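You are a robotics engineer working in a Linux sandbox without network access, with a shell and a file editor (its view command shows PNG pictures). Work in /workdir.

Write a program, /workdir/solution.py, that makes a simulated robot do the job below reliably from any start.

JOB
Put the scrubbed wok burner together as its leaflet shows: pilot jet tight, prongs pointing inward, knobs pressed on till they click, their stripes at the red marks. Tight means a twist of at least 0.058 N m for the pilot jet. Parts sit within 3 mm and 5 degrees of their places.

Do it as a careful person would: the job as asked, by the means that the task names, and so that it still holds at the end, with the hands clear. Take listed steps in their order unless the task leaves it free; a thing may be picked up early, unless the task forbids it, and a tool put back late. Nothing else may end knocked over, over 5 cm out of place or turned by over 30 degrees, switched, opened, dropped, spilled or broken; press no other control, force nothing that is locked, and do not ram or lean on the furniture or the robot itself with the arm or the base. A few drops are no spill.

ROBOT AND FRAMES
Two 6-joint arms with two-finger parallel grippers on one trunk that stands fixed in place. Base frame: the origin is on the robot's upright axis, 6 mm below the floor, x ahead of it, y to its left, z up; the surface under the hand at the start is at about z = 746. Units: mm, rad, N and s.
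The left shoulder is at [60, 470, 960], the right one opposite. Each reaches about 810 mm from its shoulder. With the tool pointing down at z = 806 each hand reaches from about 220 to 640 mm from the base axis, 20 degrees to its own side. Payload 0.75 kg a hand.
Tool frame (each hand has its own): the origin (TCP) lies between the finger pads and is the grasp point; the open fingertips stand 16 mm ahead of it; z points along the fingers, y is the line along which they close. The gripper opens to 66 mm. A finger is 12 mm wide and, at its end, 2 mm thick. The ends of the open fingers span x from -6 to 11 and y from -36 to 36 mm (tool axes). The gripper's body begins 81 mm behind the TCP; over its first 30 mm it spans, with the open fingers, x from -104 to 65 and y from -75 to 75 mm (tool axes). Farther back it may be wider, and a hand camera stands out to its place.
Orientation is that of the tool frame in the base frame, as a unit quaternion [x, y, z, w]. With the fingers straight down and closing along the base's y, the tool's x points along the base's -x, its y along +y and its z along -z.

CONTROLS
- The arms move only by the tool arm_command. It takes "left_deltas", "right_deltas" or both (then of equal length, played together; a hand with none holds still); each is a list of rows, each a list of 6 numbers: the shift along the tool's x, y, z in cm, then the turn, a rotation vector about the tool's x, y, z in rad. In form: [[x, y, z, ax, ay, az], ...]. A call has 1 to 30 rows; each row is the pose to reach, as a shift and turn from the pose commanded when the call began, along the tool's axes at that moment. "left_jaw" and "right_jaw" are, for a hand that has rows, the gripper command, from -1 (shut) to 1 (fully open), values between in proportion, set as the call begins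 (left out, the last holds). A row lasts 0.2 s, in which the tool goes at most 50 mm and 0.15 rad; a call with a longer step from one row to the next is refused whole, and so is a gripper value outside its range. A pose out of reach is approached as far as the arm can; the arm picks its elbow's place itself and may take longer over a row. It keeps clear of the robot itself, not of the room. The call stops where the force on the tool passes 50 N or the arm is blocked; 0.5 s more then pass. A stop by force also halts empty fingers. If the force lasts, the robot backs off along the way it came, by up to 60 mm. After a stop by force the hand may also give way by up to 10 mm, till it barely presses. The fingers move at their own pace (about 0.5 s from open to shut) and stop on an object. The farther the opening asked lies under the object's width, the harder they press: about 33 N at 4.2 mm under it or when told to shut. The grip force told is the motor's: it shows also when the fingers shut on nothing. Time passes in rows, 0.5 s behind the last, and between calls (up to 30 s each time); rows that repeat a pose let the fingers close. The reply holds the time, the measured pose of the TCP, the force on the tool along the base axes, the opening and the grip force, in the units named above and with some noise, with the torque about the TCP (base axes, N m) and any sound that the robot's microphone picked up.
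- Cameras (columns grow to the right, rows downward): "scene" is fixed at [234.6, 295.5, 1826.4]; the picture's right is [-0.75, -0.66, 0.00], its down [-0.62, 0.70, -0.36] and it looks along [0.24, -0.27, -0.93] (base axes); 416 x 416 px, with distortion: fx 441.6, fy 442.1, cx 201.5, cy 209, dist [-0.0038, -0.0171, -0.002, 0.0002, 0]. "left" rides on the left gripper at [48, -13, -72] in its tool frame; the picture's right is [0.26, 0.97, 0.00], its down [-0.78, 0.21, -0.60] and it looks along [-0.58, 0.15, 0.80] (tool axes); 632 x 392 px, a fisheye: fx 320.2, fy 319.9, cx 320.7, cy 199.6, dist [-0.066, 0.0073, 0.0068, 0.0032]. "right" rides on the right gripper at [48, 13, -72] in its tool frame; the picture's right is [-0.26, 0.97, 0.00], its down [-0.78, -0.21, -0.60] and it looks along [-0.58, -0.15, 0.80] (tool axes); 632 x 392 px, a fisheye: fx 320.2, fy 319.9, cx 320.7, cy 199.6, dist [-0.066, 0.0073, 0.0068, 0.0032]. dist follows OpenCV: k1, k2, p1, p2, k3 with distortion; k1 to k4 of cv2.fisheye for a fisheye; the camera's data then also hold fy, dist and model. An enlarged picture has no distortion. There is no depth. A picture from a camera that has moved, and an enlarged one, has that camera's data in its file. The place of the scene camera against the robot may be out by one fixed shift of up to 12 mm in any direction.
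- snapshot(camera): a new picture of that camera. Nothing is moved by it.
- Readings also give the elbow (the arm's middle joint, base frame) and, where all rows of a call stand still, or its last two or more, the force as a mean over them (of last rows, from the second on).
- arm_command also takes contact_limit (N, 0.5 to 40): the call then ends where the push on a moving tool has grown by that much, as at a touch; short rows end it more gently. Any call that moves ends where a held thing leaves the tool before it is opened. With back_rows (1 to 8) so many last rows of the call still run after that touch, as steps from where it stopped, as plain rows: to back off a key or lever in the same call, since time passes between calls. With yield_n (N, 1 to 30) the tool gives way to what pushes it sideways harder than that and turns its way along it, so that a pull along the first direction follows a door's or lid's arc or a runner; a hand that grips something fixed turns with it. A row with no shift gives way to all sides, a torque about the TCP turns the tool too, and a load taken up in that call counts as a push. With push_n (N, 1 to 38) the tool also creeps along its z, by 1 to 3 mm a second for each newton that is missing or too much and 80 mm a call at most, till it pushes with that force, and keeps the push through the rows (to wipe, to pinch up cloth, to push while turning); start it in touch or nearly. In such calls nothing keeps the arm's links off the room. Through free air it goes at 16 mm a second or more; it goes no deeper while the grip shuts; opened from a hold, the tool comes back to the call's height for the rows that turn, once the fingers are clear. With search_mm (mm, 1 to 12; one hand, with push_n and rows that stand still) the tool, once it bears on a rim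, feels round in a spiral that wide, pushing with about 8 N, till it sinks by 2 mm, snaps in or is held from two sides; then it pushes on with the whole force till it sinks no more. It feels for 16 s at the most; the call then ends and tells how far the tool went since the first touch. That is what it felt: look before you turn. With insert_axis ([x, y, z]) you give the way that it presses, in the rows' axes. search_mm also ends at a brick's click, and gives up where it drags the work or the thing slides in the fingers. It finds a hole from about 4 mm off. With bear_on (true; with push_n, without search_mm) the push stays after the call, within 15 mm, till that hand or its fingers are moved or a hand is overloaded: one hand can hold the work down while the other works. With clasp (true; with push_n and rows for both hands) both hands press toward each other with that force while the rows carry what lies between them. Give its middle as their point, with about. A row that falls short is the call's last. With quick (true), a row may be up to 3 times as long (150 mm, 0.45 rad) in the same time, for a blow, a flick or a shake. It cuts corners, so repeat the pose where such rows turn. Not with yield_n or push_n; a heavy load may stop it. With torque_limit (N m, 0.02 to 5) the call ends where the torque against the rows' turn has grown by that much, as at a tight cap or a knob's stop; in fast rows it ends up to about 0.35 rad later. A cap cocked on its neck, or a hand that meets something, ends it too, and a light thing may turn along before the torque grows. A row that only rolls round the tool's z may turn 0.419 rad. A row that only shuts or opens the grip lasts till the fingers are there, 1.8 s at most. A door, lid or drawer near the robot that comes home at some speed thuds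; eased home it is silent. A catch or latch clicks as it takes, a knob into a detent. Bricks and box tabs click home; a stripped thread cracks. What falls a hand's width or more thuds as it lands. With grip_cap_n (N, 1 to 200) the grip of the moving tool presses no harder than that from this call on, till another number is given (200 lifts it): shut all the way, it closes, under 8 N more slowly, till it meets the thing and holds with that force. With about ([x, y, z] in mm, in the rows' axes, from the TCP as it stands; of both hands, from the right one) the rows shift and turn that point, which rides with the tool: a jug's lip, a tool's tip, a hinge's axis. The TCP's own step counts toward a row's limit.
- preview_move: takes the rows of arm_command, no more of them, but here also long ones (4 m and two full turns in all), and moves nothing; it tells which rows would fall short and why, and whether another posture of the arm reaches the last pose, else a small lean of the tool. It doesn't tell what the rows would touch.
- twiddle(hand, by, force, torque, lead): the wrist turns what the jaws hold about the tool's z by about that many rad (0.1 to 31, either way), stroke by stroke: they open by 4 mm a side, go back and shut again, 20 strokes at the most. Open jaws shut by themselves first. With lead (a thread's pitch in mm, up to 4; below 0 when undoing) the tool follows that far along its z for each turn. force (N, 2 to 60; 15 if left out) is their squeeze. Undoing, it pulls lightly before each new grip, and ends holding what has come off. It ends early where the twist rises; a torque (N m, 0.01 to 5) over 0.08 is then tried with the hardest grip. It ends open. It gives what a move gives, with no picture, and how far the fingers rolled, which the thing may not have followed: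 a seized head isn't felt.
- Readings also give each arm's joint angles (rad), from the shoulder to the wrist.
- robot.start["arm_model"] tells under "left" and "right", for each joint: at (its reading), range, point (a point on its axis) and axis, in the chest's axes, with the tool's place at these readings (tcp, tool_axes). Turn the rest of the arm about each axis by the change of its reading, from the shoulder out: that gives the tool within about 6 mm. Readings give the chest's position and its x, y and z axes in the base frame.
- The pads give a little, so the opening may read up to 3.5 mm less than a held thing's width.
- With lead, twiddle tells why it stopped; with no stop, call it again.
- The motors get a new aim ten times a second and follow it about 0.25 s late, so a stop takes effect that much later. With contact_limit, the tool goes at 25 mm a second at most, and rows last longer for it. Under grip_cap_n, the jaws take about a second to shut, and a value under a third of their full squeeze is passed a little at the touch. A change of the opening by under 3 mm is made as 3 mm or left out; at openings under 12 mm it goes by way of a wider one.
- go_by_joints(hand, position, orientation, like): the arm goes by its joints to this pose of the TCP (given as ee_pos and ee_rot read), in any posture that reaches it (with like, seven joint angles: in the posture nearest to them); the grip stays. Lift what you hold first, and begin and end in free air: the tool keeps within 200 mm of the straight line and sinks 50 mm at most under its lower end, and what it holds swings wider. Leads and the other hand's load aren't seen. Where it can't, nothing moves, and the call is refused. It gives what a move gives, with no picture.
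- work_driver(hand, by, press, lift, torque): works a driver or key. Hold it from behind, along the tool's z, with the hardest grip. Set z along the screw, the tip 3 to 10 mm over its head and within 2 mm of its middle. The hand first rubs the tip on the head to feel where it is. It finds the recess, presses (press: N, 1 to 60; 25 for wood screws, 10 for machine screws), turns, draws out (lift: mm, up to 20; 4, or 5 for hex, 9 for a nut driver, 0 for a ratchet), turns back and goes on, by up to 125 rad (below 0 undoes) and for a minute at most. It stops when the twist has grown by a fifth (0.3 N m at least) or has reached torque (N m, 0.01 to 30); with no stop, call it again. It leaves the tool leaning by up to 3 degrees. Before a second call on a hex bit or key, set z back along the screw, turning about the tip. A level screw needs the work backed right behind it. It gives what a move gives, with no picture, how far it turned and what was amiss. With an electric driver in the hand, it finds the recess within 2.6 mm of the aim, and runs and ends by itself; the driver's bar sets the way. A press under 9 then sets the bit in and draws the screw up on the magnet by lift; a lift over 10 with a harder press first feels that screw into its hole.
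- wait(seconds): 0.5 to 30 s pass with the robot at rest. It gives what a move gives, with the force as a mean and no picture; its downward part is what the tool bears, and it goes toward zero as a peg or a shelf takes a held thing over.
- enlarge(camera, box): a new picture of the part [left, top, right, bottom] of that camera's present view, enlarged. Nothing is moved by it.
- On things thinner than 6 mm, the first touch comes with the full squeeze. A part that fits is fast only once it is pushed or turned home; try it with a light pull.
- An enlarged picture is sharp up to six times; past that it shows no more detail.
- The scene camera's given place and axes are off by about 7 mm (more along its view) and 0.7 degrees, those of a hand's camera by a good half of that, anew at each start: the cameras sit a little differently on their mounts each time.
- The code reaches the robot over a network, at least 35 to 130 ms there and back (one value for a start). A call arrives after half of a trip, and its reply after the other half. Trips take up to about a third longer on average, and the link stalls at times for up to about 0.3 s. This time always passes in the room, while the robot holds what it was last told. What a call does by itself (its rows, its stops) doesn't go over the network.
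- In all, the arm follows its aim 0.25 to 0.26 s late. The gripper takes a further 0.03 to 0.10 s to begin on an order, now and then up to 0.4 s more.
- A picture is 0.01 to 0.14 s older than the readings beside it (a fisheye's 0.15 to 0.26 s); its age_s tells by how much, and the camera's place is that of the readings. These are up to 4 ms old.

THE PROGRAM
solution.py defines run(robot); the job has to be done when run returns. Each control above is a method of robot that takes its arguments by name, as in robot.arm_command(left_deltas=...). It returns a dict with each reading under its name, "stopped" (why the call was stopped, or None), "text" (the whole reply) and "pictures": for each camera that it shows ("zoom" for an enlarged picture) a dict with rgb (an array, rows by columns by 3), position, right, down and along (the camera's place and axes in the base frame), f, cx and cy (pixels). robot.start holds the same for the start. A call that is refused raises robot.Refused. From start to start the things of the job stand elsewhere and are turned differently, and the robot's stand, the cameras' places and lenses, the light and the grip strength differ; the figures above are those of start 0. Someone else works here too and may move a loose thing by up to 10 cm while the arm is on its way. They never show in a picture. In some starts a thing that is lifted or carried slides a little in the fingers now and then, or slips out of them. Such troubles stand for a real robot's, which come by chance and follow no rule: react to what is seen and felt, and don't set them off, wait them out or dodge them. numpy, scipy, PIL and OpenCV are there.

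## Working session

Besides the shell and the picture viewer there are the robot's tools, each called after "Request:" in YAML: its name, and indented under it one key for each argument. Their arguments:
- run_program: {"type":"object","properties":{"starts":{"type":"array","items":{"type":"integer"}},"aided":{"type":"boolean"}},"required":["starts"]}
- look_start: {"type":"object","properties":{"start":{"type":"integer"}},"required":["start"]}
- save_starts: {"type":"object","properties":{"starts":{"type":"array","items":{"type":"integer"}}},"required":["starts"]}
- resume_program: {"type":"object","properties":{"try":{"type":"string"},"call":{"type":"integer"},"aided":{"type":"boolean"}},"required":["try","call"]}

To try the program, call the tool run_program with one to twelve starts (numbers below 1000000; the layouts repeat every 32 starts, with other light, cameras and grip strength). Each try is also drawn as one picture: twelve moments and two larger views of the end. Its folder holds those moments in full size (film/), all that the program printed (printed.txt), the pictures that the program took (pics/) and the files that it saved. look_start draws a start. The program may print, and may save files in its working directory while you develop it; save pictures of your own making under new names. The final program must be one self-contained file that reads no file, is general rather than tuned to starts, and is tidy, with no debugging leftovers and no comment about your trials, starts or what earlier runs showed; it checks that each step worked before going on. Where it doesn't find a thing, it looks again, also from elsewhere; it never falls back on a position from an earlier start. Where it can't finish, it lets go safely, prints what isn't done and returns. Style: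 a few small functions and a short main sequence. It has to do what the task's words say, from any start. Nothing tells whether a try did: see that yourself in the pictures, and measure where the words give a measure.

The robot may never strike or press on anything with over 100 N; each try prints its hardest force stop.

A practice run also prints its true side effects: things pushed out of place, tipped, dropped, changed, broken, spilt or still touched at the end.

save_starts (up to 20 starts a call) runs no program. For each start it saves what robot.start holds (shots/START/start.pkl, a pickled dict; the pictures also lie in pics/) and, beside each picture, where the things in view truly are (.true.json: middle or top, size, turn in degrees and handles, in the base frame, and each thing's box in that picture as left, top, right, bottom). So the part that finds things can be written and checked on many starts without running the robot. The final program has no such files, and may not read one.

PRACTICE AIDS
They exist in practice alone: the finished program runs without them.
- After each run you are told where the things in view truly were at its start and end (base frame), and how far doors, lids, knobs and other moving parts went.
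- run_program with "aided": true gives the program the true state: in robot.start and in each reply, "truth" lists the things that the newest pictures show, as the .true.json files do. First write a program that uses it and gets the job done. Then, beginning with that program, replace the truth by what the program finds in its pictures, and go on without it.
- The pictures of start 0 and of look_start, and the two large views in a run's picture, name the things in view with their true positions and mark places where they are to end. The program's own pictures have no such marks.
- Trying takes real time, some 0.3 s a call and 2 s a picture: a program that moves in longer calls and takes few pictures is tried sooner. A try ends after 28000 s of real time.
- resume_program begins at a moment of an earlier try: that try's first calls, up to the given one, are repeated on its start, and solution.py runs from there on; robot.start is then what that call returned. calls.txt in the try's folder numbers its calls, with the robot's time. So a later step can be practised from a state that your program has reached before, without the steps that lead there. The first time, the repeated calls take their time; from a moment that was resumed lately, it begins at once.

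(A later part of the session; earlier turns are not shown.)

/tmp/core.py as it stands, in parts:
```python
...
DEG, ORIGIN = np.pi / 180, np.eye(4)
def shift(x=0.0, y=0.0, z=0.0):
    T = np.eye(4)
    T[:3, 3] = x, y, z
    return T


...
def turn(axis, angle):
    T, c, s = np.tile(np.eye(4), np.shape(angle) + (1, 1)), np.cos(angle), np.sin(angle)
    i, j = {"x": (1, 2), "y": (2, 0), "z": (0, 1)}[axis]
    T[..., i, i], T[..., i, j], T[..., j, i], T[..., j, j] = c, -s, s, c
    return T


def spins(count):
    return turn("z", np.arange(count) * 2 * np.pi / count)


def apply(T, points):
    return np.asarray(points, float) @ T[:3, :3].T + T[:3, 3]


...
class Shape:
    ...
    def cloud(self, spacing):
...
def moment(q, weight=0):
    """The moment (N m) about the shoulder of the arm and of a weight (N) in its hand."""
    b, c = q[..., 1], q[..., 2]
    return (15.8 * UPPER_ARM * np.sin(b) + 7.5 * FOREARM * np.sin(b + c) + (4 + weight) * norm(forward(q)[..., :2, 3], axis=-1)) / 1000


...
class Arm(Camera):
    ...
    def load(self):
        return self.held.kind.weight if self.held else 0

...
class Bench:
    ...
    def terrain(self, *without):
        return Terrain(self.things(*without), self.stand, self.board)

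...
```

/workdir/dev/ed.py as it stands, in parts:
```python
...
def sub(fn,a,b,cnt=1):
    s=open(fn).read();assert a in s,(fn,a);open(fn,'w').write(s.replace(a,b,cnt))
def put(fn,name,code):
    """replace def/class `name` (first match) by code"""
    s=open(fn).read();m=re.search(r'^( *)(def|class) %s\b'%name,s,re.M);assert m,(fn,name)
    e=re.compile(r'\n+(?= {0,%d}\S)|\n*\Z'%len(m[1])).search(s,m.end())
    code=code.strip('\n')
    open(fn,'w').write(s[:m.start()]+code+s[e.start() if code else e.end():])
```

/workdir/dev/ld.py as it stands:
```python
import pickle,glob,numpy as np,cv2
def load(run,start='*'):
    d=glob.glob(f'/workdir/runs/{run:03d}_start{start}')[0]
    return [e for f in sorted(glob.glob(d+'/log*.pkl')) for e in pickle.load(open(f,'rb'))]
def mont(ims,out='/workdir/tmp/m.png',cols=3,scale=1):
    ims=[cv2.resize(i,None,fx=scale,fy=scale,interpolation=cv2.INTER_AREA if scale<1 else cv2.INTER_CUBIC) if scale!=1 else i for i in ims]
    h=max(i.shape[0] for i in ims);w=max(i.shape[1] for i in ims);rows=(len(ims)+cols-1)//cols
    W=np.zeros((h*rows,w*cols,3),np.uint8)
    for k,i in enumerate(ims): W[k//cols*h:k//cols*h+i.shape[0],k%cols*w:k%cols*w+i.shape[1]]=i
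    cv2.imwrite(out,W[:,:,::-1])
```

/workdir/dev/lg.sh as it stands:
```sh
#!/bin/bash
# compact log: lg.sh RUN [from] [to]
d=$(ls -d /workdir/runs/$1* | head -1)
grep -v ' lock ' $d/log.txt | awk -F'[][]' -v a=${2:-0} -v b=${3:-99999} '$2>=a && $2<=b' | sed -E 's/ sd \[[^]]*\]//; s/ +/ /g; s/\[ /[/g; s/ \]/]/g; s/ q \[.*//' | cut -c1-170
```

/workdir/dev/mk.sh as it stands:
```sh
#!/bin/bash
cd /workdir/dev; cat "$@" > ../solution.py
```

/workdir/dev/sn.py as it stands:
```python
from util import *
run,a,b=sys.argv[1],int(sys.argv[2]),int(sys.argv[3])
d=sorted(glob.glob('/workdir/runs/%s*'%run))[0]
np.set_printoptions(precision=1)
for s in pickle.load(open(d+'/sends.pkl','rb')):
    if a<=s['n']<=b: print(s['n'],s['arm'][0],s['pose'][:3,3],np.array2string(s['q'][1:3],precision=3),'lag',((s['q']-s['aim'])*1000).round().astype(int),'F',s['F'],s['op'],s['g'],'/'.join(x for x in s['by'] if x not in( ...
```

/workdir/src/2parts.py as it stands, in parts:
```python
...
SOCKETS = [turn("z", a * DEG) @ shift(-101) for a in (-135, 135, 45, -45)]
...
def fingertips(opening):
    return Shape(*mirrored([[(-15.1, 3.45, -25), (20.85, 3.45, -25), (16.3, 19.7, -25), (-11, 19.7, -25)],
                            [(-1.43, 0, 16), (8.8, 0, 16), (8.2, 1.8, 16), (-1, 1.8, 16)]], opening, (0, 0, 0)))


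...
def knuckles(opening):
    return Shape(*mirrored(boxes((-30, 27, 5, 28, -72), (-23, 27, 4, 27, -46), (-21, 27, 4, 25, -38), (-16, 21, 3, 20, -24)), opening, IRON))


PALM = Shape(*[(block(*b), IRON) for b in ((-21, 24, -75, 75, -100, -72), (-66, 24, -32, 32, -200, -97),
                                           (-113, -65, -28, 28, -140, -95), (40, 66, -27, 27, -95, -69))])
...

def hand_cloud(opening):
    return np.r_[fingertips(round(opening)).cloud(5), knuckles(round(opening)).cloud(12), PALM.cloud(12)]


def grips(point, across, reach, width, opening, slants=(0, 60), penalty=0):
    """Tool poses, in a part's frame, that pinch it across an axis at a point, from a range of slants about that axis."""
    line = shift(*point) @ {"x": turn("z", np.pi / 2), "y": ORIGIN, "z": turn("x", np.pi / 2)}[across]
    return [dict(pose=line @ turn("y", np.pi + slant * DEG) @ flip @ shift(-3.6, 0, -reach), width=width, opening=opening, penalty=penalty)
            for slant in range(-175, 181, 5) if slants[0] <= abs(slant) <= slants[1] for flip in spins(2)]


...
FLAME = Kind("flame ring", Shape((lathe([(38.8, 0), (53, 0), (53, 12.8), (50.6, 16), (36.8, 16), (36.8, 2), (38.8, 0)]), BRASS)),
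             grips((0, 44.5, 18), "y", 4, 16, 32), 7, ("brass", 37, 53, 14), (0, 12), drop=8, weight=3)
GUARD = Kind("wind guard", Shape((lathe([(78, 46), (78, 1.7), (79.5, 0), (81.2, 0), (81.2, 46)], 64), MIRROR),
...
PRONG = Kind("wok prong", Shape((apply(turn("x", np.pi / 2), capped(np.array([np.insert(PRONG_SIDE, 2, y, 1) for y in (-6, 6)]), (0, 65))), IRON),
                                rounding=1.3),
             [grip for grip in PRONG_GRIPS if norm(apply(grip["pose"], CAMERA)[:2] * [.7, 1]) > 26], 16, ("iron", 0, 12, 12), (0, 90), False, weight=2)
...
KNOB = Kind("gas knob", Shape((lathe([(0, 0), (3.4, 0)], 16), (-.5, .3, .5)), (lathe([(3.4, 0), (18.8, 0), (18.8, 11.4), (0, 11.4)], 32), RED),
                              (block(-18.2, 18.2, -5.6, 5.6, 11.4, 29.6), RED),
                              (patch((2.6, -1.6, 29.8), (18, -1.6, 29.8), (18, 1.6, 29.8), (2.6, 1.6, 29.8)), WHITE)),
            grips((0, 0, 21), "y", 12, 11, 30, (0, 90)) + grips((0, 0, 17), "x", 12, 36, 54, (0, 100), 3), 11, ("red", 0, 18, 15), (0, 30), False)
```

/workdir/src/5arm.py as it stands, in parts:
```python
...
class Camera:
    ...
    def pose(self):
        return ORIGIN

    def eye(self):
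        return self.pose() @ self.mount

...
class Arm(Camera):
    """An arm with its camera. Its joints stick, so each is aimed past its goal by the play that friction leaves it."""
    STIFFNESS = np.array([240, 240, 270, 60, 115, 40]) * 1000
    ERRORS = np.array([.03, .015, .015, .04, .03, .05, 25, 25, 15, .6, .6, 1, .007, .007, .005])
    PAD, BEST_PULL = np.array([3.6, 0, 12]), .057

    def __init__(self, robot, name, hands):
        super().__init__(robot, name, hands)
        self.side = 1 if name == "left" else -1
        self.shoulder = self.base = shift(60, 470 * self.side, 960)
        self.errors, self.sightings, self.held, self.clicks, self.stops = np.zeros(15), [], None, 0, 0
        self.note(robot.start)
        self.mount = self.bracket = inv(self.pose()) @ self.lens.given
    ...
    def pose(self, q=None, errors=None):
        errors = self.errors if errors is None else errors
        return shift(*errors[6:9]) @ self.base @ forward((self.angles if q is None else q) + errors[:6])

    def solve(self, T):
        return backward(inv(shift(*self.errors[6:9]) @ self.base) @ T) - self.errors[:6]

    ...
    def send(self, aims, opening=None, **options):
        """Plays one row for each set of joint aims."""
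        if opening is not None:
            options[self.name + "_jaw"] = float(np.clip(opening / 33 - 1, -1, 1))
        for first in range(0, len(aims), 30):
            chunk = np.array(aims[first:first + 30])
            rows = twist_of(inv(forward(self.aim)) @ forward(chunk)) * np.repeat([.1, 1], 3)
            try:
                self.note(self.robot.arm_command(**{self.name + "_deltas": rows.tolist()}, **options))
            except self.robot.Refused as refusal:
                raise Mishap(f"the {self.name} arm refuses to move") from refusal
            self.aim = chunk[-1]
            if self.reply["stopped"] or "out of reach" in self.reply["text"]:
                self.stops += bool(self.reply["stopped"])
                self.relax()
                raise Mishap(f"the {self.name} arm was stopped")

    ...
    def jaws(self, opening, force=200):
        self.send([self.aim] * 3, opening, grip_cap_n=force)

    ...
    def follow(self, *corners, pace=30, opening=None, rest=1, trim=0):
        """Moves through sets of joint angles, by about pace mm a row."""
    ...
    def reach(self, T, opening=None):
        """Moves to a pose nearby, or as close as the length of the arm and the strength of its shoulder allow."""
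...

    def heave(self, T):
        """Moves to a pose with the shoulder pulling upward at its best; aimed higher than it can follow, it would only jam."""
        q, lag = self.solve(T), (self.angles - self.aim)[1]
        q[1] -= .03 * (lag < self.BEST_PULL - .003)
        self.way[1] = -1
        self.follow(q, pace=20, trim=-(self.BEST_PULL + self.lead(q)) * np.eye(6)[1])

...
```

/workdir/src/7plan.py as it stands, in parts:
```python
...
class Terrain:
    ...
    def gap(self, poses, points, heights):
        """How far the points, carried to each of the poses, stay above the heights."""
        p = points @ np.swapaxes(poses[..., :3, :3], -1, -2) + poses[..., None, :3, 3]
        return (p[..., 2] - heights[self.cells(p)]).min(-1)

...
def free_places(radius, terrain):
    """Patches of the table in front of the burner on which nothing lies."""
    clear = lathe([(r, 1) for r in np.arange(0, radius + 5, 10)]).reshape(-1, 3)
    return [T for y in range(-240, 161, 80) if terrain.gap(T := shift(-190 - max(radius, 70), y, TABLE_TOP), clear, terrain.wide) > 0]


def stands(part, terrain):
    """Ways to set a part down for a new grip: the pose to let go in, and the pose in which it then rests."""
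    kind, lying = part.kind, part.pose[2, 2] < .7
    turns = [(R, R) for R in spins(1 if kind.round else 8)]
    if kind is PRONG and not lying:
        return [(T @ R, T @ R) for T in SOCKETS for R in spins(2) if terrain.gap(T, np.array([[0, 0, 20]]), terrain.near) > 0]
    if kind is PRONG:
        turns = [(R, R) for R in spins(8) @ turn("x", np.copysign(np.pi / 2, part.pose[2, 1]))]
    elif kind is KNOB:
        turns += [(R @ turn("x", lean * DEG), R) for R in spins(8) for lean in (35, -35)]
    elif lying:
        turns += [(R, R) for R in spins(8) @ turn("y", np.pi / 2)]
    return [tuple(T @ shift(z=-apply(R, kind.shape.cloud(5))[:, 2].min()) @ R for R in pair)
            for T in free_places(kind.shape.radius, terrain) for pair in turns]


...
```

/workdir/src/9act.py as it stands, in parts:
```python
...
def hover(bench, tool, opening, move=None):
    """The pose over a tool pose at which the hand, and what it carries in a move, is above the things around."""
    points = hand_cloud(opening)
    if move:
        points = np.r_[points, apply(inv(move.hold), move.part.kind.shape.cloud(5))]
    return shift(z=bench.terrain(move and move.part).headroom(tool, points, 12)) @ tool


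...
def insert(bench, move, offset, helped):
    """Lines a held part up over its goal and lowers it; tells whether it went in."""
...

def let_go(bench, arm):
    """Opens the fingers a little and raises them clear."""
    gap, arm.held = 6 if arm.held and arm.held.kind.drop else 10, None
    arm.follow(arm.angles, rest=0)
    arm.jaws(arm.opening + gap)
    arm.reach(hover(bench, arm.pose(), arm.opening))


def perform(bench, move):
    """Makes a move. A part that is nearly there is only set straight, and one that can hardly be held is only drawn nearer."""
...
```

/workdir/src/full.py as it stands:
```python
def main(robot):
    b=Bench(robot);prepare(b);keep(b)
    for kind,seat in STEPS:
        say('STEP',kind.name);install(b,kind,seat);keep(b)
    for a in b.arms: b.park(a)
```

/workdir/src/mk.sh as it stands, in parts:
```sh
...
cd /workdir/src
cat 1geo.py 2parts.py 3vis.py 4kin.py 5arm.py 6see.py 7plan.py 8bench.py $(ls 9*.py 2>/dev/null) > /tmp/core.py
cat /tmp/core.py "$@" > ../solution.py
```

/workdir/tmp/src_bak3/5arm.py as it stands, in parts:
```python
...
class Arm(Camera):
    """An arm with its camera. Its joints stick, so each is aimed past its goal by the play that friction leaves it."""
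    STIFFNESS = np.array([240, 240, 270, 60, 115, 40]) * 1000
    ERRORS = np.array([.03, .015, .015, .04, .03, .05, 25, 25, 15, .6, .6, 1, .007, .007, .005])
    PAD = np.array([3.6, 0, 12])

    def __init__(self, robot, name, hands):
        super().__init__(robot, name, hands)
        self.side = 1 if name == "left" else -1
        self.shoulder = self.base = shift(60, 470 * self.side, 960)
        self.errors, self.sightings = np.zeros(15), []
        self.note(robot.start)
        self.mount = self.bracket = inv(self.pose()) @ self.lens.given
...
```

```bash
cd /workdir && python3 dev/br.py 038 | sed -E 's/\?{4,}/?../g'
```

```text
3: |J@55 R90u#> R55u+ T16 |I@230 R30u+ |C@277 R30u+ |R@322 R25u+ |F@368 R20u+ |G@401 L30u+ |P@445 L45u=+ |P@500 L15d>+ R35d=+ |P@609 L40d=+ |P@661 L15d---+ |K@767 R10u> L10u+* |K@842 !of_reach@845 !of_reach@852 !of_reach@859 !of_reach@866 !of_reach@873 !of_reach@880 !of_reach@887 end@887
4: |J@82 R90u> R55u+ T15 |I@260 R40u+ |C@308 R40u+ |R@346 R40u# drag R25u+ |F@417 R40u+ |G@453 L15u+ |P@495 L35d=+ |P@545 L50d+ |P@590 L25d=+ |P@637 L5d+ |K@693 R10u> L10u--+* |K@796 R35u> R10u+* end@872
5: |J@55 L65u !longer_there@63? R50u+ T16 |I@233 R45u+ |C@280 R35u-+ |R@338 R25u+ |F@382 R30u+ |G@420 L15u+ |P@463 L30d=+ |P@517 L50d+ |P@567 L30d=+ |P@623 L5d+ |K@667 R10u> L10u-+* |K@757 R5d+* end@802
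7: |J@56 drag R65u+ T15 |I@222 R10u> !!stopped_in_row_7_right_hand_th !was_stopped@242? R10u> L20u+ |C@331 R20u> L20u+ |R@409 R45u# drag R25u> L20u !longer_there@477?.. R10u> L20u+ |F@621 R10u> L20u !!_left_hand_out_of_reach_approa !was_stopped@683 !!_left_hand_out_of_reach_approa !was_stopped@685 L20u+ |G@729 L10u+ |P@776 L25d=+ L25d= |P@851 L45d--+ R50u= |P@968 L25d=+ |P@1016 drag L0d--+ |K@1118 R10u> L10u-+* |K@1207 R15u+* end@1254
10: |J@56 R50d+ T16 |I@211 L40u+ |C@257 R10u> L20u-+ |R@340 R45u# drag R15u> L15u+ |F@454 R10u> L15u+ |G@524 L10u+ |P@570 L30d=+ |P@623 L40u !!stopped_in_row_4_left_hand_the !was_stopped@640 L40u !longer_there@652? L40u+ |P@712 L20d=+ R35d R35d |P@823 L0d+ |K@867 R10u> L10u+* |K@946 R10u> L10u+* end@1024
24: |J@57 R55u--+ T16 |I@240 R15u> L15u+ |C@318 R35u> L15u---+ |R@434 R25u> !!stopped_in_row_9_right_hand_th !was_stopped@454 R20u> L10u+ |F@598 R10u> L10u+ |G@717 L10u+ |P@762 L20d=+ |P@808 L35d+ |P@851 L15d=+ R30d |P@929 L0d+ |K@981 R15u> L15u !grip_missed@1035 L10u !grip_missed@1058 L10u !grip_missed@1080 L10u !grip_missed@1102 L10u !grip_missed@1123 L10u !grip_missed@1143 end@1143
27: |J@56 drag drag R85d> R55u+ T14 |I@263 R30u- !of_reach@309 !!stopped_in_row_3_right_hand_th !was_stopped@315 R40u+ |C@357 R35u+ |R@391 R40u# drag R25u+ |F@464 R25u+ !!stopped_in_row_7_right_hand_th !was_stopped@502 !!stopped_in_row_6_right_hand_th !was_stopped@510 !!stopped_in_row_7_right_hand_th !was_stopped@518 CRASH end@518
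31: |J@58 drag drag R85d> R50u+ T16 |I@277 R25u+ |C@320 R50d+ |R@357 R25u+ |F@401 R20u+ !!stopped_in_row_6_right_hand_th !was_stopped@438 |G@447 L30u> R15u+ |P@528 L25d>+ R20d=>+ R45u--+ |P@702 L25d>+ R35d=+ R35d= |P@827 L25d>+ R25d=+ R10d |P@948 L30d+ |K@997 R10u+* |K@1040 R10u+* end@1079
```

```bash
cd /workdir; dev/lg.sh 038_start27 470 502;  python3 dev/sn.py 038_start27 488 503; echo; python3 dev/sn.py 038_start31 428 440; echo;  python3 dev/sn.py 038_start5 414 421
```

```text
[470] track flame ring 0.87 moved [1.4 0.4 -0.7 0.2 -0.1 -0.8] at [-10.4 -260. -45.6] t0.1 truth[-0.6 2. 0.6] t0
[477] lower n=5 False F 1.3/1.2 [-1.1 -0.4 -0.6] [-0.1 0.2 -0.1]
[479] jaws n=1 0 15.4 33.1
[479] carry flame ring right slant 25 up w 16 op 15.4 cost 1.8 last [0. -0. 26.] time 692.7 real 821
[481] track flame ring 0.93 moved [-0.4 -1. 0.4 0.3 0.1 -3.] at [-3.4 -257.6 -23.4] t2.5 truth[-1.4 1.1 0.4] t2
[486] track flame ring 0.88 moved [1.1 0.8 1.5 0.4 -0.3 2.2] at [0.3 0.3 77.6] t0.4 truth[-1.8 -0.4 -2.6] t0
[488] track flame ring 0.86 moved [-1.1 -0.5 -0.9 0.3 0.4 -1.5] at [-1.5 -1.1 57.] t0.4 truth[-0. 1. -2.] t0
[494] lower n=5 False F -0.4/-1.0 [0.1 -0. -2.3] [0.2 -0.2 0.]
[496] track flame ring 0.77 moved [-0.1 -0.4 -0.4 -0.8 0.3 -2.3] at [-0.6 -0.8 31.4] t0.6 truth[-0.9 0.6 -0.4] t1
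[496] insert n=9 True [1. 5.4 0.6 0.]
[498] jaws n=1 21.4 21.4 0.1
[500] track flame ring 0.75 moved [-3.2 -3. 5.3 3. 0.5 -2.2] at [-3.3 -2.6 31.3] t3.0 truth[-1.1 0.7 0.7] t3
[500] seated n=0 False [4.2 5.3 3. 0.]
[501] !! stopped in row 7 (right hand): the arm was blocked (hand on something outside); the commanded pose is now the measured one ['stopped in row 7 (right hand): the a
[502] MISHAP the right arm was stopped
[502] KEPT
489 r [-42.9  15.4  72.6] [1.117 0.625] lag [-2 11 12 -1  2  6] F [1.0, -0.7, -1.0] 15.4 33.0 insert/tare/nudge
490 r [-42.7  15.5  64.7] [1.126 0.636] lag [-2 10 10 -7  4 10] F [0.5, 0.8, -2.0] 15.4 33.0 insert/lower/nudge
491 r [-43.   16.   58.8] [1.132 0.644] lag [-1 10  9 -4  2 12] F [0.2, 0.3, -1.5] 15.4 33.1 insert/lower/nudge
492 r [-43.   13.8  53.5] [1.137 0.649] lag [ 2 11 10  2  5  7] F [1.2, -0.7, -1.7] 15.4 32.9 insert/lower/nudge
493 r [-42.8  14.4  52.1] [1.141 0.648] lag [ 1 12  5 -4 13  9] F [-1.0, 0.0, -1.4] 15.4 33.2 insert/lower/nudge
494 r [-42.7  14.7  48.7] [1.14  0.663] lag [ 1 10 18  1 -3  3] F [0.7, 1.1, -0.4] 15.4 32.9 insert/lower/nudge
495 r [-42.6  14.9  48.8] [1.141 0.661] lag [-2 12 10 -1  3  7] F [0.3, -0.7, -1.2] 15.4 32.9 carry/<genexpr>/insert/ease
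497 r [-44.1  14.8  45.5] [1.141 0.671] lag [ 0  7 12  2 -4  0] F [-1.3, -1.7, -1.2] 15.4 33.6 deliver/perform/let_go
498 r [-46.   16.7  45. ] [1.142 0.671] lag [ 3  8 13  3 -4  0] F [1.0, 2.9, 0.8] 21.4 0.1 deliver/perform/let_go/jaws
499 r [-48.2  13.   50.4] [1.144 0.64 ] lag [-4 68 15 -2  3 -7] F [8.5, 5.0, -8.8] 21.6 0.5 deliver/perform/let_go/reach
502 r [-54.2   7.4  47.8] [1.142 0.644] lag [ 0 23 11  2 -4  7] F [3.0, 2.0, 4.1] 21.9 1.0 locate/inspect/watch/travel
503 l [-81.4 247.8 168. ] [0.97  0.608] lag [-2  7 16  3 -4 -1] F [0.3, 0.4, -0.3] 66.0 0.0 recover/let_go

428 r [-44.8  10.7  57.1] [1.089 0.72 ] lag [-1 20 -6 -3 14 15] F [0.4, -0.4, -3.1] 16.0 33.0 insert/lower/nudge
429 r [-43.9   9.6  53.8] [1.092 0.725] lag [-1 19 -6 -2 15 12] F [0.9, 0.2, -2.2] 16.0 33.1 insert/lower/nudge
430 r [-44.3  11.1  50.6] [1.097 0.729] lag [-1 20 -5 -5 12  9] F [0.4, 0.3, -1.5] 16.0 32.8 insert/lower/nudge
431 r [-44.8  10.2  48.1] [1.096 0.737] lag [ 0 23 -3 -2 10 10] F [0.6, 0.8, -2.3] 16.0 33.1 carry/<genexpr>/insert/ease
433 r [-45.6  10.4  44.9] [1.101 0.737] lag [ 1 11  3 -6  2  4] F [-3.4, -2.0, 1.5] 16.0 32.8 deliver/perform/let_go
434 r [-47.9  13.2  44.3] [1.103 0.734] lag [ 7 14 -1 -6  6  9] F [-4.5, -2.5, 1.3] 22.0 0.0 deliver/perform/let_go/jaws
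435 r [-47.6   7.7  52.7] [1.104 0.697] lag [ -8  67  10  -5   3 -10] F [4.6, 1.3, -9.4] 22.5 1.6 deliver/perform/let_go/reach
438 r [-54.1   1.4  53.3] [1.104 0.685] lag [ 0 23  8  0  0  0] F [-0.3, 0.6, -4.5] 22.2 1.3 locate/inspect/watch/travel
439 l [-303.9  576.3  219.8] [-0.352  2.053] lag [ 2  7  3 -3 -2  0] F [1.6, -0.7, 0.9] 66.0 0.1 recover/let_go
440 l [-303.9  576.3  219.8] [-0.352  2.053] lag [ 2  7  3 -3 -2  0] F [1.9, 1.3, 1.3] 66.0 0.3 recover/let_go/jaws

414 r [-44.3  12.2  50.6] [1.153 0.688] lag [  0   4  26   3 -12   1] F [-0.6, -0.8, -2.5] 15.4 30.0 insert/lower/nudge
415 r [-44.7  11.9  47.8] [1.159 0.685] lag [ 2 11 15  1  7  3] F [-5.2, -4.2, -0.7] 15.4 30.1 carry/<genexpr>/insert/ease
417 r [-45.4  11.9  46.2] [1.156 0.696] lag [  3   5  13  -1  -8 -11] F [2.3, 2.5, 3.3] 15.7 30.1 deliver/perform/let_go
418 r [-47.3  12.2  45.5] [1.158 0.692] lag [  4   7   9   4   4 -10] F [-2.0, -0.2, 3.4] 21.6 0.0 deliver/perform/let_go/jaws
419 r [-46.4  10.3  66.8] [1.127 0.678] lag [ 0 37 22 -1 -6 -1] F [2.2, 0.8, -1.9] 21.6 0.1 deliver/perform/let_go/reach
421 l [-30.  330.8 178.4] [0.596 1.13 ] lag [ -4  -1  23   1   3 -10] F [-3.5, 0.9, -1.4] 65.6 0.1 locate/inspect/watch/travel
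```

```bash
cd /workdir && dev/lg.sh 038_start24 1000 1058; echo; dev/lg.sh 038_start3 842 853; python3 dev/sn.py 038_start3 842 850; echo; dev/lg.sh 038_start7 236 246 | cut -c1-150; python3 dev/sn.py 038_start7 236 243; dev/lg.sh 038_start7 676 686| cut -c1-200;  python3 dev/sn.py 038_start7 678 686
```

```text
[1000] track gas knob 0.83 moved [0.1 -0.6 -0.1 -1.2 -0.7 -0.1] at [-222. -251.5 -38.8] t0.5 truth[3. -3.3 0.9] t0
[1003] track gas knob 0.84 moved [-0.1 0. 0.2 -0.1 -0.1 -0.] at [-260. -76.8 -8.1] t0.5 truth[1.1 -3.6 1.2] t1
[1011] lower n=6 True F 8.4/1.0 [0.2 -2. 9.9] [0.1 0. -0.2]
[1014] jaws n=1 20.8 20.8 0.0
[1016] track gas knob 0.86 moved [0.2 -1.3 0.6 0.1 -0.5 -0.6] at [-259.7 -81.2 -56.4] t0.5 truth[1.5 -4.2 -0.5] t0
[1016] seated n=0 False [184.1 -60.8 0. 179.5]
[1021] track gas knob 0.85 moved [1.3 1.3 -0.2 0.3 0.2 0.1] at [-258.5 -80.3 -57.2] t0.4 truth[0.1 -5.2 0.3] t0
[1021] seated n=0 False [182.3 -61. 0.4 179.7]
[1021] pick gas knob left slant 15 up w 11 op 65.5 cost -0.1 last [-131. 50. 3.8] time 1342.9 real 1642
[1024] track gas knob 0.91 moved [0. -0.9 -0.4 -0.1 0.3 -0.4] at [-258.6 -81.2 -57.6] t0.6 truth[0.1 -4.3 0.7] t0
[1033] lower n=7 False F 1.1/0.8 [0.1 0.9 -3.] [-0.1 -0.7 0.]
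[1035] jaws n=1 0 35.2 28.9
[1035] MISHAP the grip missed
[1035] KEPT
[1037] jaws n=1 45.2 45.1 0.0
[1040] jaws n=1 75.5 65.5 0.0
[1044] track gas knob 0.87 moved [3. 8.4 -0.5 -0.5 -0.6 -3.2] at [-255.4 -72.9 -58.1] t0.3 truth[-0.4 -3.8 1.2] t0
[1044] seated n=0 False [174.9 -61.9 0.3 176.1]
[1044] pick gas knob left slant 10 up w 11 op 66.0 cost -0.2 last [-131. 50. 3.8] time 1370.9 real 1667
[1047] track gas knob 0.86 moved [-0.1 -0. 0.4 0.4 0.5 -1.3] at [-255.6 -72.9 -57.7] t0.5 truth[-0.3 -3.7 0.8] t0
[1056] lower n=7 False F 0.9/1.3 [0.6 0.4 -2.] [-1. -0.5 0.3]
[1058] jaws n=1 0 35.2 32.2
[1058] MISHAP the grip missed
[1058] KEPT

[842] track gas knob 0.89 moved [0.1 0.4 0.3 0. -0.2 0.1] at [-130.9 50.4 4.1] t0.2 truth[0.6 0. -0.] t0
[842] seated n=0 True [0.3 0. 0. 0.]
[842] KEPT
[842] STEP gas knob
[845] track gas knob 0.86 moved [1.6 -0.8 0.6 2.1 -1.2 2.4] at [-208.2 -269.6 -34.4] t122.5 truth[-2.2 0.4 -0.6] t122
[845] seated n=0 False [232.8 -38.2 122.5 108.2]
[845] MISHAP the gas knob is out of reach
[845] KEPT
[847] jaws n=1 30.8 30.7 0.1
[850] jaws n=1 75.7 65.7 0.0
[852] track gas knob 0.87 moved [-0.3 0. 0.2 0.2 -0.1 0.1] at [-208.6 -269.6 -34.2] t122.5 truth[-1.9 0.4 -0.8] t122
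[852] seated n=0 False [232.9 -38. 122.5 108.1]
[852] MISHAP the gas knob is out of reach
[852] KEPT
843 r [-273.2 -266.7   67.2] [0.17  2.108] lag [ -9  -7   9   2   4 -12] F [0.2, 0.5, 1.8] 65.7 0.0 locate/inspect/watch/travel
844 r [-271.7 -264.3   66.8] [0.175 2.103] lag [-5 -2 18  2 -3 -5] F [-2.3, -1.4, 0.2] 65.7 0.0 locate/inspect/watch/travel
846 l [-134.    49.2   60.5] [0.985 0.835] lag [-2 36 14  4 -4 -2] F [-0.3, 0.9, -1.6] 20.8 0.1 recover/let_go
847 l [-134.    48.3   61.6] [0.983 0.834] lag [-2 34 13 -2 -5  1] F [-0.5, 1.9, -1.7] 30.7 0.1 recover/let_go/jaws
848 l [-134.    47.1   62.8] [0.984 0.828] lag [-2 38 10 -1 -1  2] F [-1.2, 0.4, -2.3] 30.7 0.1 recover/let_go/reach
849 r [-270.9 -263.4   66.9] [0.177 2.101] lag [-1  8 14  0  1 -2] F [-0.4, 0.2, -0.7] 65.7 0.0 recover/let_go
850 r [-270.9 -263.4   66.9] [0.177 2.101] lag [-1  8 14  0  1 -2] F [-0.7, -0.7, 0.3] 65.7 0.0 recover/let_go/jaws

[236] jaws n=1 0 40.5 32.9
[236] carry inner burner right slant 10 up w 42 op 40.5 cost 3.0 stand [-260. -80. -57.] time 385.9 real 457
[238] track inner burner 0.69 moved [-0.7 -1.5 1.4 0.2 -2. -0.5] at [-68.2 -214.8 -30.5] t2.3 truth[-2. 2. 0.6] t2
[241] !! stopped in row 7 (right hand): the held thing left the tool; the commanded pose is now the measured one ['stopped in row 7 (right hand): the 
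[242] MISHAP the right arm was stopped
[242] KEPT
[244] jaws n=1 75.9 65.9 0.1
236 r [ -68.5 -218.    -4.6] [1.161 0.733] lag [-1 14  1  2  6  3] F [-4.9, -3.0, 1.0] 40.5 32.9 pick/grasp/jaws
237 r [ -67.5 -218.1    9.6] [1.14  0.723] lag [-3 40 15  1 -8 -9] F [3.9, 2.0, -3.8] 40.5 32.8 carry/lift/reach
239 l [-252.4  456.4  209.7] [-0.346  2.05 ] lag [ -2  15   2   5 -12  -2] F [1.9, -0.7, 1.2] 30.0 0.0 carry/travel/park/travel
240 l [-253.7  456.6  210.2] [-0.348  2.05 ] lag [ 1 13 16  3 -5 -1] F [-0.8, 0.4, -2.5] 65.9 0.0 carry/travel/park/travel
242 r [-104.6 -156.4   66.7] [1.007 0.78 ] lag [ 0 24  8  2 -3 -1] F [2.7, 2.3, 1.1] 0.0 25.6 perform/carry/travel
243 l [-253.7  456.4  210.3] [-0.348  2.05 ] lag [-1 12 16  1 -3  0] F [0.4, 0.1, -0.4] 65.9 0.0 recover/let_go
[682] !! None ["left hand out of reach, approached as far as the arm can: row 2 (row 2: the arm would meet the robot's body; short by 10.0 mm and 0.0 rad)"]
[683] MISHAP the left arm was stopped
[683] KEPT
[684] !! None ["left hand out of reach, approached as far as the arm can: row 1 (row 1: the arm would meet the robot's body; short by 8.0 mm and 0.017 rad)"]
[685] MISHAP the left arm was stopped
[685] KEPT
678 l [-244.4  -71.3  -38.8] [1.008 1.197] lag [  5  57   5 -21   2  20] F [2.1, -5.6, -5.2] 16.2 33.6 carry/lift/heave
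679 l [-252.7  -52.7  -39.1] [0.954 1.312] lag [  2  57   7 -12  -1   7] F [3.1, -5.5, -6.1] 16.2 33.1 carry/lift/heave
680 l [-261.1  -33.8  -38.7] [0.901 1.419] lag [-2 54 10 -8  1  6] F [2.5, -4.7, -6.2] 16.2 33.4 carry/lift/heave
681 l [-267.2  -15.3  -38.1] [0.853 1.517] lag [ -4  54   9 -13  -2  12] F [2.3, -4.8, -6.9] 16.2 33.1 carry/lift/heave
683 l [-265.6   -6.5  -35.8] [0.83  1.556] lag [-1 27 10 12  3 -7] F [0.8, 0.9, -3.8] 16.2 32.7 carry/lift/heave
685 l [-265.7   -5.3  -35.9] [0.829 1.557] lag [ 1 24 14 -1  5  4] F [-1.1, 1.9, -3.0] 16.2 32.7 set_aside/alight/tare/nudge
686 l [-266.2   -5.5  -35.9] [0.829 1.557] lag [-1 19  9 -2  0  7] F [1.0, -1.8, -4.8] 16.2 33.0 recover/let_go
```

```bash
cd /workdir && python3 dev/sn.py 038_start7 672 678;  python3 dev/sn.py 038_start7 700 712; cat > dev/s5.py <<'EOF'
from util import *
import os
for d in sorted(glob.glob('/workdir/runs/03[78]*')):
    S=pickle.load(open(d+'/sends.pkl','rb'));o=[]
    for a,s in zip(S,S[1:]):
        if 'heave' in s['by']:
            if 'heave' not in a['by']: o.append('\n    %s%d:'%(s['arm'][0],s['load']))
            o.append('%.1f/%d/%+d'%(moment(s['q'],s['load']),(s['q']-s['aim'])[1]*1000,round((s['pose']-a['pose'])[2,3])))
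    if os.path.basename(d)[9:] in sys.argv[1:]: print(os.path.basename(d),' '.join(o))
EOF
cd dev; python3 s5.py 7 10 24 8 5
```

```text
672 l [-223.6 -126.7  -38.8] [1.208 0.789] lag [  1  15  19 -16  -5   4] F [-0.6, 2.9, 1.1] 32.1 0.1 alight/lower/nudge
673 l [-223.4 -126.8  -38.8] [1.21  0.783] lag [  1  18  13 -17  -2   6] F [-2.4, 5.9, 1.6] 32.1 0.0 pick/grasp/alight/ease
674 l [-223.3 -126.9  -38.7] [1.211 0.78 ] lag [  1  19  10 -14   2   3] F [-2.8, 6.6, 1.5] 16.2 32.7 pick/grasp/jaws
675 l [-224.9 -125.2  -37.9] [1.202 0.796] lag [-1 77 22 -8  0  6] F [2.1, -5.2, -7.7] 16.2 33.1 carry/lift/heave
676 l [-231.4 -108.4  -38.8] [1.132 0.943] lag [  4  56  10 -21  -3  19] F [2.4, -6.3, -5.5] 16.2 32.8 carry/lift/heave
677 l [-237.5  -90.8  -39. ] [1.07 1.07] lag [  5  60   1 -22   4  23] F [3.2, -7.0, -5.6] 16.2 33.1 carry/lift/heave
678 l [-244.4  -71.3  -38.8] [1.008 1.197] lag [  5  57   5 -21   2  20] F [2.1, -5.6, -5.2] 16.2 33.6 carry/lift/heave
700 l [-270.4  -68.9  -22.8] [1.103 0.939] lag [ 1  3  9  4 -4  2] F [-0.8, 1.9, 1.5] 32.1 0.0 alight/lower/nudge
701 l [-270.3  -68.6  -28.8] [1.114 0.938] lag [ 1  3  8 -5 -1  5] F [-2.0, 1.6, 1.4] 32.1 0.1 alight/lower/nudge
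702 l [-271.1  -66.9  -33.9] [1.123 0.94 ] lag [ 1  4 10 -6  6  7] F [-1.4, 2.7, 1.2] 32.1 0.2 alight/lower/nudge
703 l [-268.6  -68.   -35.6] [1.125 0.94 ] lag [ 1  6 10  4  2  2] F [-0.6, 0.6, 1.7] 32.1 0.0 alight/lower/nudge
704 l [-269.1  -70.   -35.2] [1.125 0.942] lag [ 1  5 12  7 -7 -3] F [-1.0, 1.5, 1.2] 32.1 0.1 alight/lower/nudge
705 l [-270.3  -69.4  -35. ] [1.125 0.939] lag [  1   6  10  -2 -13  -6] F [-0.7, 1.3, 0.8] 32.1 0.1 alight/lower/nudge
706 l [-271.   -68.   -36.6] [1.127 0.941] lag [ 0  5 12 -4 -3 -5] F [-3.2, 4.0, 1.5] 32.1 0.1 alight/lower/nudge
707 l [-269.7  -67.8  -37.1] [1.128 0.941] lag [ 0  5 12 -1  0  3] F [-0.9, 2.5, 1.4] 32.1 0.0 alight/lower/nudge
708 l [-269.6  -67.8  -37.1] [1.128 0.941] lag [ 1  8  5  2 -3 -1] F [0.5, -0.6, 0.9] 32.1 0.0 pick/grasp/alight/ease
709 l [-269.5  -68.   -37.1] [1.128 0.94 ] lag [ 1  8  4  2 -2 -1] F [1.6, -0.4, 2.2] 15.9 32.9 pick/grasp/jaws
710 l [-267.1  -75.2  -17.1] [1.092 0.941] lag [ 0 50  6  3 -3 -1] F [2.0, -3.9, -6.8] 15.9 33.2 carry/lift/heave
711 l [-265.8  -75.2    5.1] [1.051 0.94 ] lag [ -3  47  19   2 -11  15] F [1.2, -3.1, -6.7] 15.9 33.5 carry/lift/heave
037_start24 
037_start8 
    r5: 12.5/87/+1 12.1/59/+0 11.8/58/+1 11.5/58/+2 11.2/57/+1 10.9/59/+2 10.5/61/-1 10.2/60/+0 9.9/56/+1 9.6/51/+2 9.3/51/+18 
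    r5: 10.2/58/+16 10.1/53/+3 9.7/54/+16 
    r5: 9.2/45/+16 9.1/40/+17 
    r3: 10.3/50/+18 10.2/47/+18 
    l3: 10.2/44/+23
038_start10 
    r5: 11.9/86/+0 11.5/60/+0 11.0/56/+0 10.6/55/+1 10.2/54/+2 9.8/49/+3 9.4/51/+16 9.3/48/+17 
    l5: 12.1/83/+0 11.7/56/+1 11.3/58/-1 10.9/58/+0 10.4/52/+2 10.0/53/+18 9.9/53/+17 
    r3: 10.2/40/+22 
    l3: 10.6/47/+19 10.6/46/+24 
    l3: 10.2/59/+15 10.2/21/+2 9.8/98/-5 9.4/42/+5 9.3/44/+20
038_start24 
    r5: 12.8/46/+19 12.8/76/+5 
    r5: 12.5/83/+2 12.2/53/+3 11.9/87/+1 11.6/60/+3 11.3/57/+2 11.0/53/+4 11.0/52/+20 
    l5: 12.1/69/+3 11.8/56/-3 11.5/58/+0 11.1/54/+0 10.8/52/+0 10.5/71/+8 10.5/54/-1 10.2/71/-7 10.0/56/+0 9.7/58/+0 9.4/57/+0 9.1/53/+0 8.9/62/+8 8.8/27/+0 8.6/65/+8 8.6/30/+1 
    r3: 10.0/48/+19 10.0/50/+20 
    l3: 11.0/64/+8 11.0/28/-4 10.7/68/+9 10.7/27/-4 10.3/64/+8 10.3/25/-3 10.0/68/+9 
    l3: 10.0/59/+12 10.0/26/+1 9.6/67/+12
038_start5 
    r5: 12.3/67/+2 11.9/42/+3 11.5/86/-1 11.1/47/+1 10.7/81/-1 10.3/46/+4 10.3/56/+16 
    r3: 9.9/34/+23 
    l3: 10.1/42/+24
038_start7 
    r5: 12.5/86/-1 12.1/55/+1 11.7/53/+0 11.4/87/-1 11.0/48/+2 10.6/48/+20 10.5/46/+20 
    l5: 12.2/83/+0 11.9/61/+0 11.4/57/+0 11.0/57/+0 10.6/56/+0 10.2/56/+0 9.8/57/+0 9.4/52/+3 8.9/55/+15 8.9/54/+0 8.5/55/+1 8.1/52/+2 7.6/53/+15 
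    r3: 10.3/54/+19 10.3/20/+1 9.9/49/+20 
    l3: 10.9/77/+1 10.6/56/-1 10.3/59/+0 9.9/56/+0 9.5/57/+0 9.1/54/+0 8.8/54/+1 8.6/27/+2 
    l3: 10.3/50/+20 10.2/47/+22 
    l3: 10.2/50/+21 10.1/45/+22
```

```bash
cd /workdir/runs/038_start24; python3 ../../dev/sn.py 038_start24 1031 1036; ls film | tail -3; python3 - <<'EOF'
import cv2,numpy as np
a=cv2.imread('film.png')[600:,640:];b=cv2.imread('o1047.jpg');b=cv2.resize(b,None,fx=400/b.shape[0],fy=400/b.shape[0]);cv2.imwrite('/tmp/m.png',np.hstack([a,b]))
EOF
```

```text
1031 l [-250.5  -80.3  -26.3] [1.138 0.898] lag [ 2 24 16 -2  4  8] F [-0.7, 1.0, 1.1] 35.2 29.2 alight/lower/nudge
1032 l [-255.   -83.4  -26.5] [1.138 0.902] lag [ 2 24 20 -7 -3  7] F [-0.2, 0.1, 0.9] 35.2 28.8 alight/lower/nudge
1033 l [-251.7  -80.4  -28.9] [1.139 0.905] lag [-4 25 22 -7 -6  8] F [1.8, -0.3, 1.1] 35.2 29.4 alight/lower/nudge
1034 l [-252.  -80.  -30.] [1.138 0.91 ] lag [-1 22 23 -1 -6  3] F [0.2, 0.2, 0.7] 35.2 28.9 pick/grasp/alight/ease
1035 l [-252.   -79.9  -30. ] [1.138 0.911] lag [-1 22 23 -1 -7  3] F [0.3, 0.3, 1.0] 35.2 28.9 pick/grasp/jaws
1036 l [-252.9  -77.8  -35. ] [1.143 0.921] lag [ 0 12 12 -8 -6  5] F [4.6, -4.2, 13.6] 35.2 29.2 recover/let_go
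09_1084s.png
10_1266s.png
11_1496s.png
```

View /tmp/m.png

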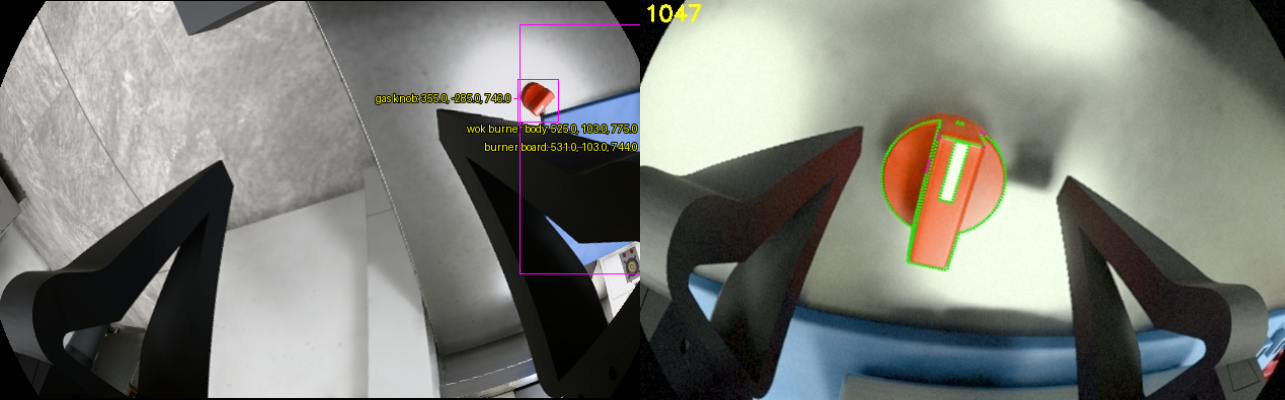

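```bash
cd /workdir && cat > /tmp/e.py <<'EOF'
import sys;sys.path.insert(0,'/workdir/dev')
from ed import *
put('2parts.py','hand_cloud','''
def hand_cloud(opening):
    """Points on a hand and between its fingers."""
    return np.concatenate([*(fingertips(round(opening * k)).cloud(5) for k in (.3, .65, 1)), knuckles(round(opening)).cloud(12), PALM.cloud(12)])
''')
sub('2parts.py','grips((0, 44.5, 18), "y", 4, 16, 32), 7, ("brass", 37, 53, 14), (0, 12), drop=8','grips((0, 44.5, 19.5), "y", 4, 16, 32), 7, ("brass", 37, 53, 14), (0, 12), drop=10')
sub('2parts.py','36, 54, (0, 100), 3)','36, 54, (0, 130), 3)')
put('5arm.py','heave','''
    def heave(self, T):
        """Moves to a pose and pulls upward a little with the shoulder; aimed much higher than it can follow, it would only jam."""
        self.follow(q := self.solve(T), q - .04 * np.eye(6)[1], pace=18)
''')
sub('5arm.py','PAD, BEST_PULL = np.array([3.6, 0, 12]), .057','PAD = np.array([3.6, 0, 12])')
sub('5arm.py','self.stops += bool(self.reply["stopped"])','self.stops += bool(self.reply["stopped"]) and "left the tool" not in self.reply["stopped"]')
put('7plan.py','stands','''
def stands(part, terrain):
    """Ways to set a part down for a new grip: the pose to let go in, and the pose in which it then rests."""
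    kind, lying = part.kind, part.pose[2, 2] < .7
    if kind is PRONG and not lying:
        return [(T @ R, T @ R) for T in SOCKETS for R in spins(2) if terrain.gap(T, np.array([[0, 0, 20]]), terrain.near) > 0]
    turns = [(R, R) for R in spins(1 if kind.round else 8) if kind is not PRONG]
    if kind is KNOB:
        turns += [(R @ turn("x", lean * DEG), R) for R in spins(8) for lean in (35, -35)]
    if lying:
        turns += [(R, R) for R in spins(8) @ (turn("y", np.pi / 2) if kind.round else shift(*-part.pose[:3, 3]) @ part.pose)]
    return [tuple(T @ shift(z=-apply(R, kind.shape.cloud(5))[:, 2].min()) @ R for R in pair)
            for T in free_places(kind.shape.radius, terrain) for pair in turns]
''')
put('9act.py','let_go','''
def let_go(bench, arm):
    """Opens the fingers a little and raises them clear; the arm slackens first, unless a ring is to drop over its collar."""
    dropping, arm.held = arm.held and arm.held.kind.drop, None
    if not dropping:
        arm.follow(arm.angles, rest=0)
    arm.jaws(arm.opening + (6 if dropping else 10))
    arm.reach(hover(bench, arm.pose(), arm.opening))
''')
EOF
python3 /tmp/e.py; src/mk.sh dbg.py full.py; python3 - <<'EOF'
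import json
for s in range(32):
    seen={}
    for c in ['scene','left','right']:
        for th in json.load(open(f'/workdir/shots/{s}/pics/000_{c}.true.json'))['things']: seen[(th['name'],tuple(th['centre']))]=th
    print(s,[(t['name'][-4:],round(t['tilt'])) for t in seen.values() if t.get('tilt',0)>3 and 'jet' not in t['name'] and t['name'].split()[-1] in('knob','ring','crown','burner','guard','prong')],end='; ')
EOF
dev/lg.sh 038_start27 290 316 | cut -c1-150;  dev/lg.sh 038_start10 750 823 | grep -E 'insert|seated|pick|lower|feel' | cut -c1-120
```

```text
0 [('ring', 13)]; 1 []; 2 [('knob', 37)]; 3 [('knob', 122)]; 4 [('ring', 10), ('knob', 35)]; 5 []; 6 [('knob', 29)]; 7 []; 8 []; 9 [('knob', 34)]; 10 [('ring', 13)]; 11 [('ring', 12)]; 12 []; 13 [('knob', 90)]; 14 [('knob', 23)]; 15 [('ring', 14)]; 16 []; 17 [('knob', 31), ('knob', 24)]; 18 []; 19 []; 20 [('knob', 26)]; 21 []; 22 [('ring', 13), ('knob', 28)]; 23 [('ring', 11)]; 24 []; 25 []; 26 []; 27 []; 28 []; 29 [('ring', 13)]; 30 [('knob', 27), ('knob', 29)]; 31 []; [292] lower n=2 False F -0.6/0.2 [0.6 0.7 0.5] [0.3 0.2 0.1]
[295] feel n=3 True F -1.7 [-0.1 0.8 11.]
[300] lower n=5 True F 3.8/0.2 [0.6 1.2 4.1] [0.5 -0.2 0.]
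[302] track inner burner 0.44 moved [0.3 0.6 -0.1 1.7 -0.5 -0.1] at [1.1 2.2 1.1] t2.1 truth[-0.3 -1.6 -1.1] t1
[303] track inner burner 0.49 moved [0.4 -5.5 5.2 -17.4 1.4 -0.9] at [0.5 -10.4 7.4] t17.2 truth[-0.3 4.5 -6.5] t1
[303] insert n=15 False [10.4 7.4 17.2 0.]
[305] track inner burner 0.44 moved [-0.3 2.2 -2.5 3.2 0.6 -0.4] at [0.4 -3.8 5.4] t1.6 truth[-0.1 2.2 -3.4] t7
[306] track inner burner 0.43 moved [-4.2 1. 0.8 -1.8 17.8 0.7] at [-9.4 -6.8 9.7] t18.7 truth[3.8 3.4 -6.7] t7
[309] SLID 0.64 [1.2 -1.3 0. -0. -0. 0.1]
[309] track inner burner 0.25 moved [-0.2 1.4 -2.4 2.2 -0.6 -1.2] at [-9.4 -4.6 7.2] t17.8 truth[3. 2. -4.2] t7
[309] MISHAP out of reach
[309] KEPT
[311] jaws n=1 76.0 66.0 0.1
[314] !! stopped in row 3 (right hand): the arm was blocked; the commanded pose is now the measured one ['stopped in row 3 (right hand): the arm was b
[315] MISHAP the right arm was stopped
[315] KEPT
[750] lower n=1 True F -1.1/-3.8 [-0.3 0.6 9.9] [0.2 0.1 -0.1]
[753] insert n=18 True [1.5 7.3 0.9 0.2]
[757] seated n=0 False [0.7 0.8 3.9 1.3]
[760] seated n=0 False [1.3 1. 4.3 1.4]
[760] pick wok prong right slant 35 down w 12 op 65.8 cost 3.1 last [-71.4 -71.4 -0.] time 1069.1 real 1264
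[774] lower n=7 False F -0.2/1.5 [-1. -0.4 -3.1] [0.6 -0.2 -0.1]
[788] lower n=9 True F 10.2/7.3 [4.2 4.2 1.3] [0.8 -1.3 0.5]
[793] seated n=0 False [3.3 2.2 6.1 1.]
[798] seated n=0 False [0.8 1.2 6.4 0.4]
[798] pick wok prong right slant 35 down w 12 op 65.6 cost 3.4 last [-71.4 -71.4 -0.] time 1135.5 real 1328
[811] lower n=6 False F 1.2/2.1 [0.5 0.7 0.4] [0.8 -0.6 -0.1]
[818] lower n=2 True F 6.0/1.5 [1.2 2. 1.5] [0.2 -0.3 0.]
[823] seated n=0 True [1.5 -0. 0. 0.4]
```

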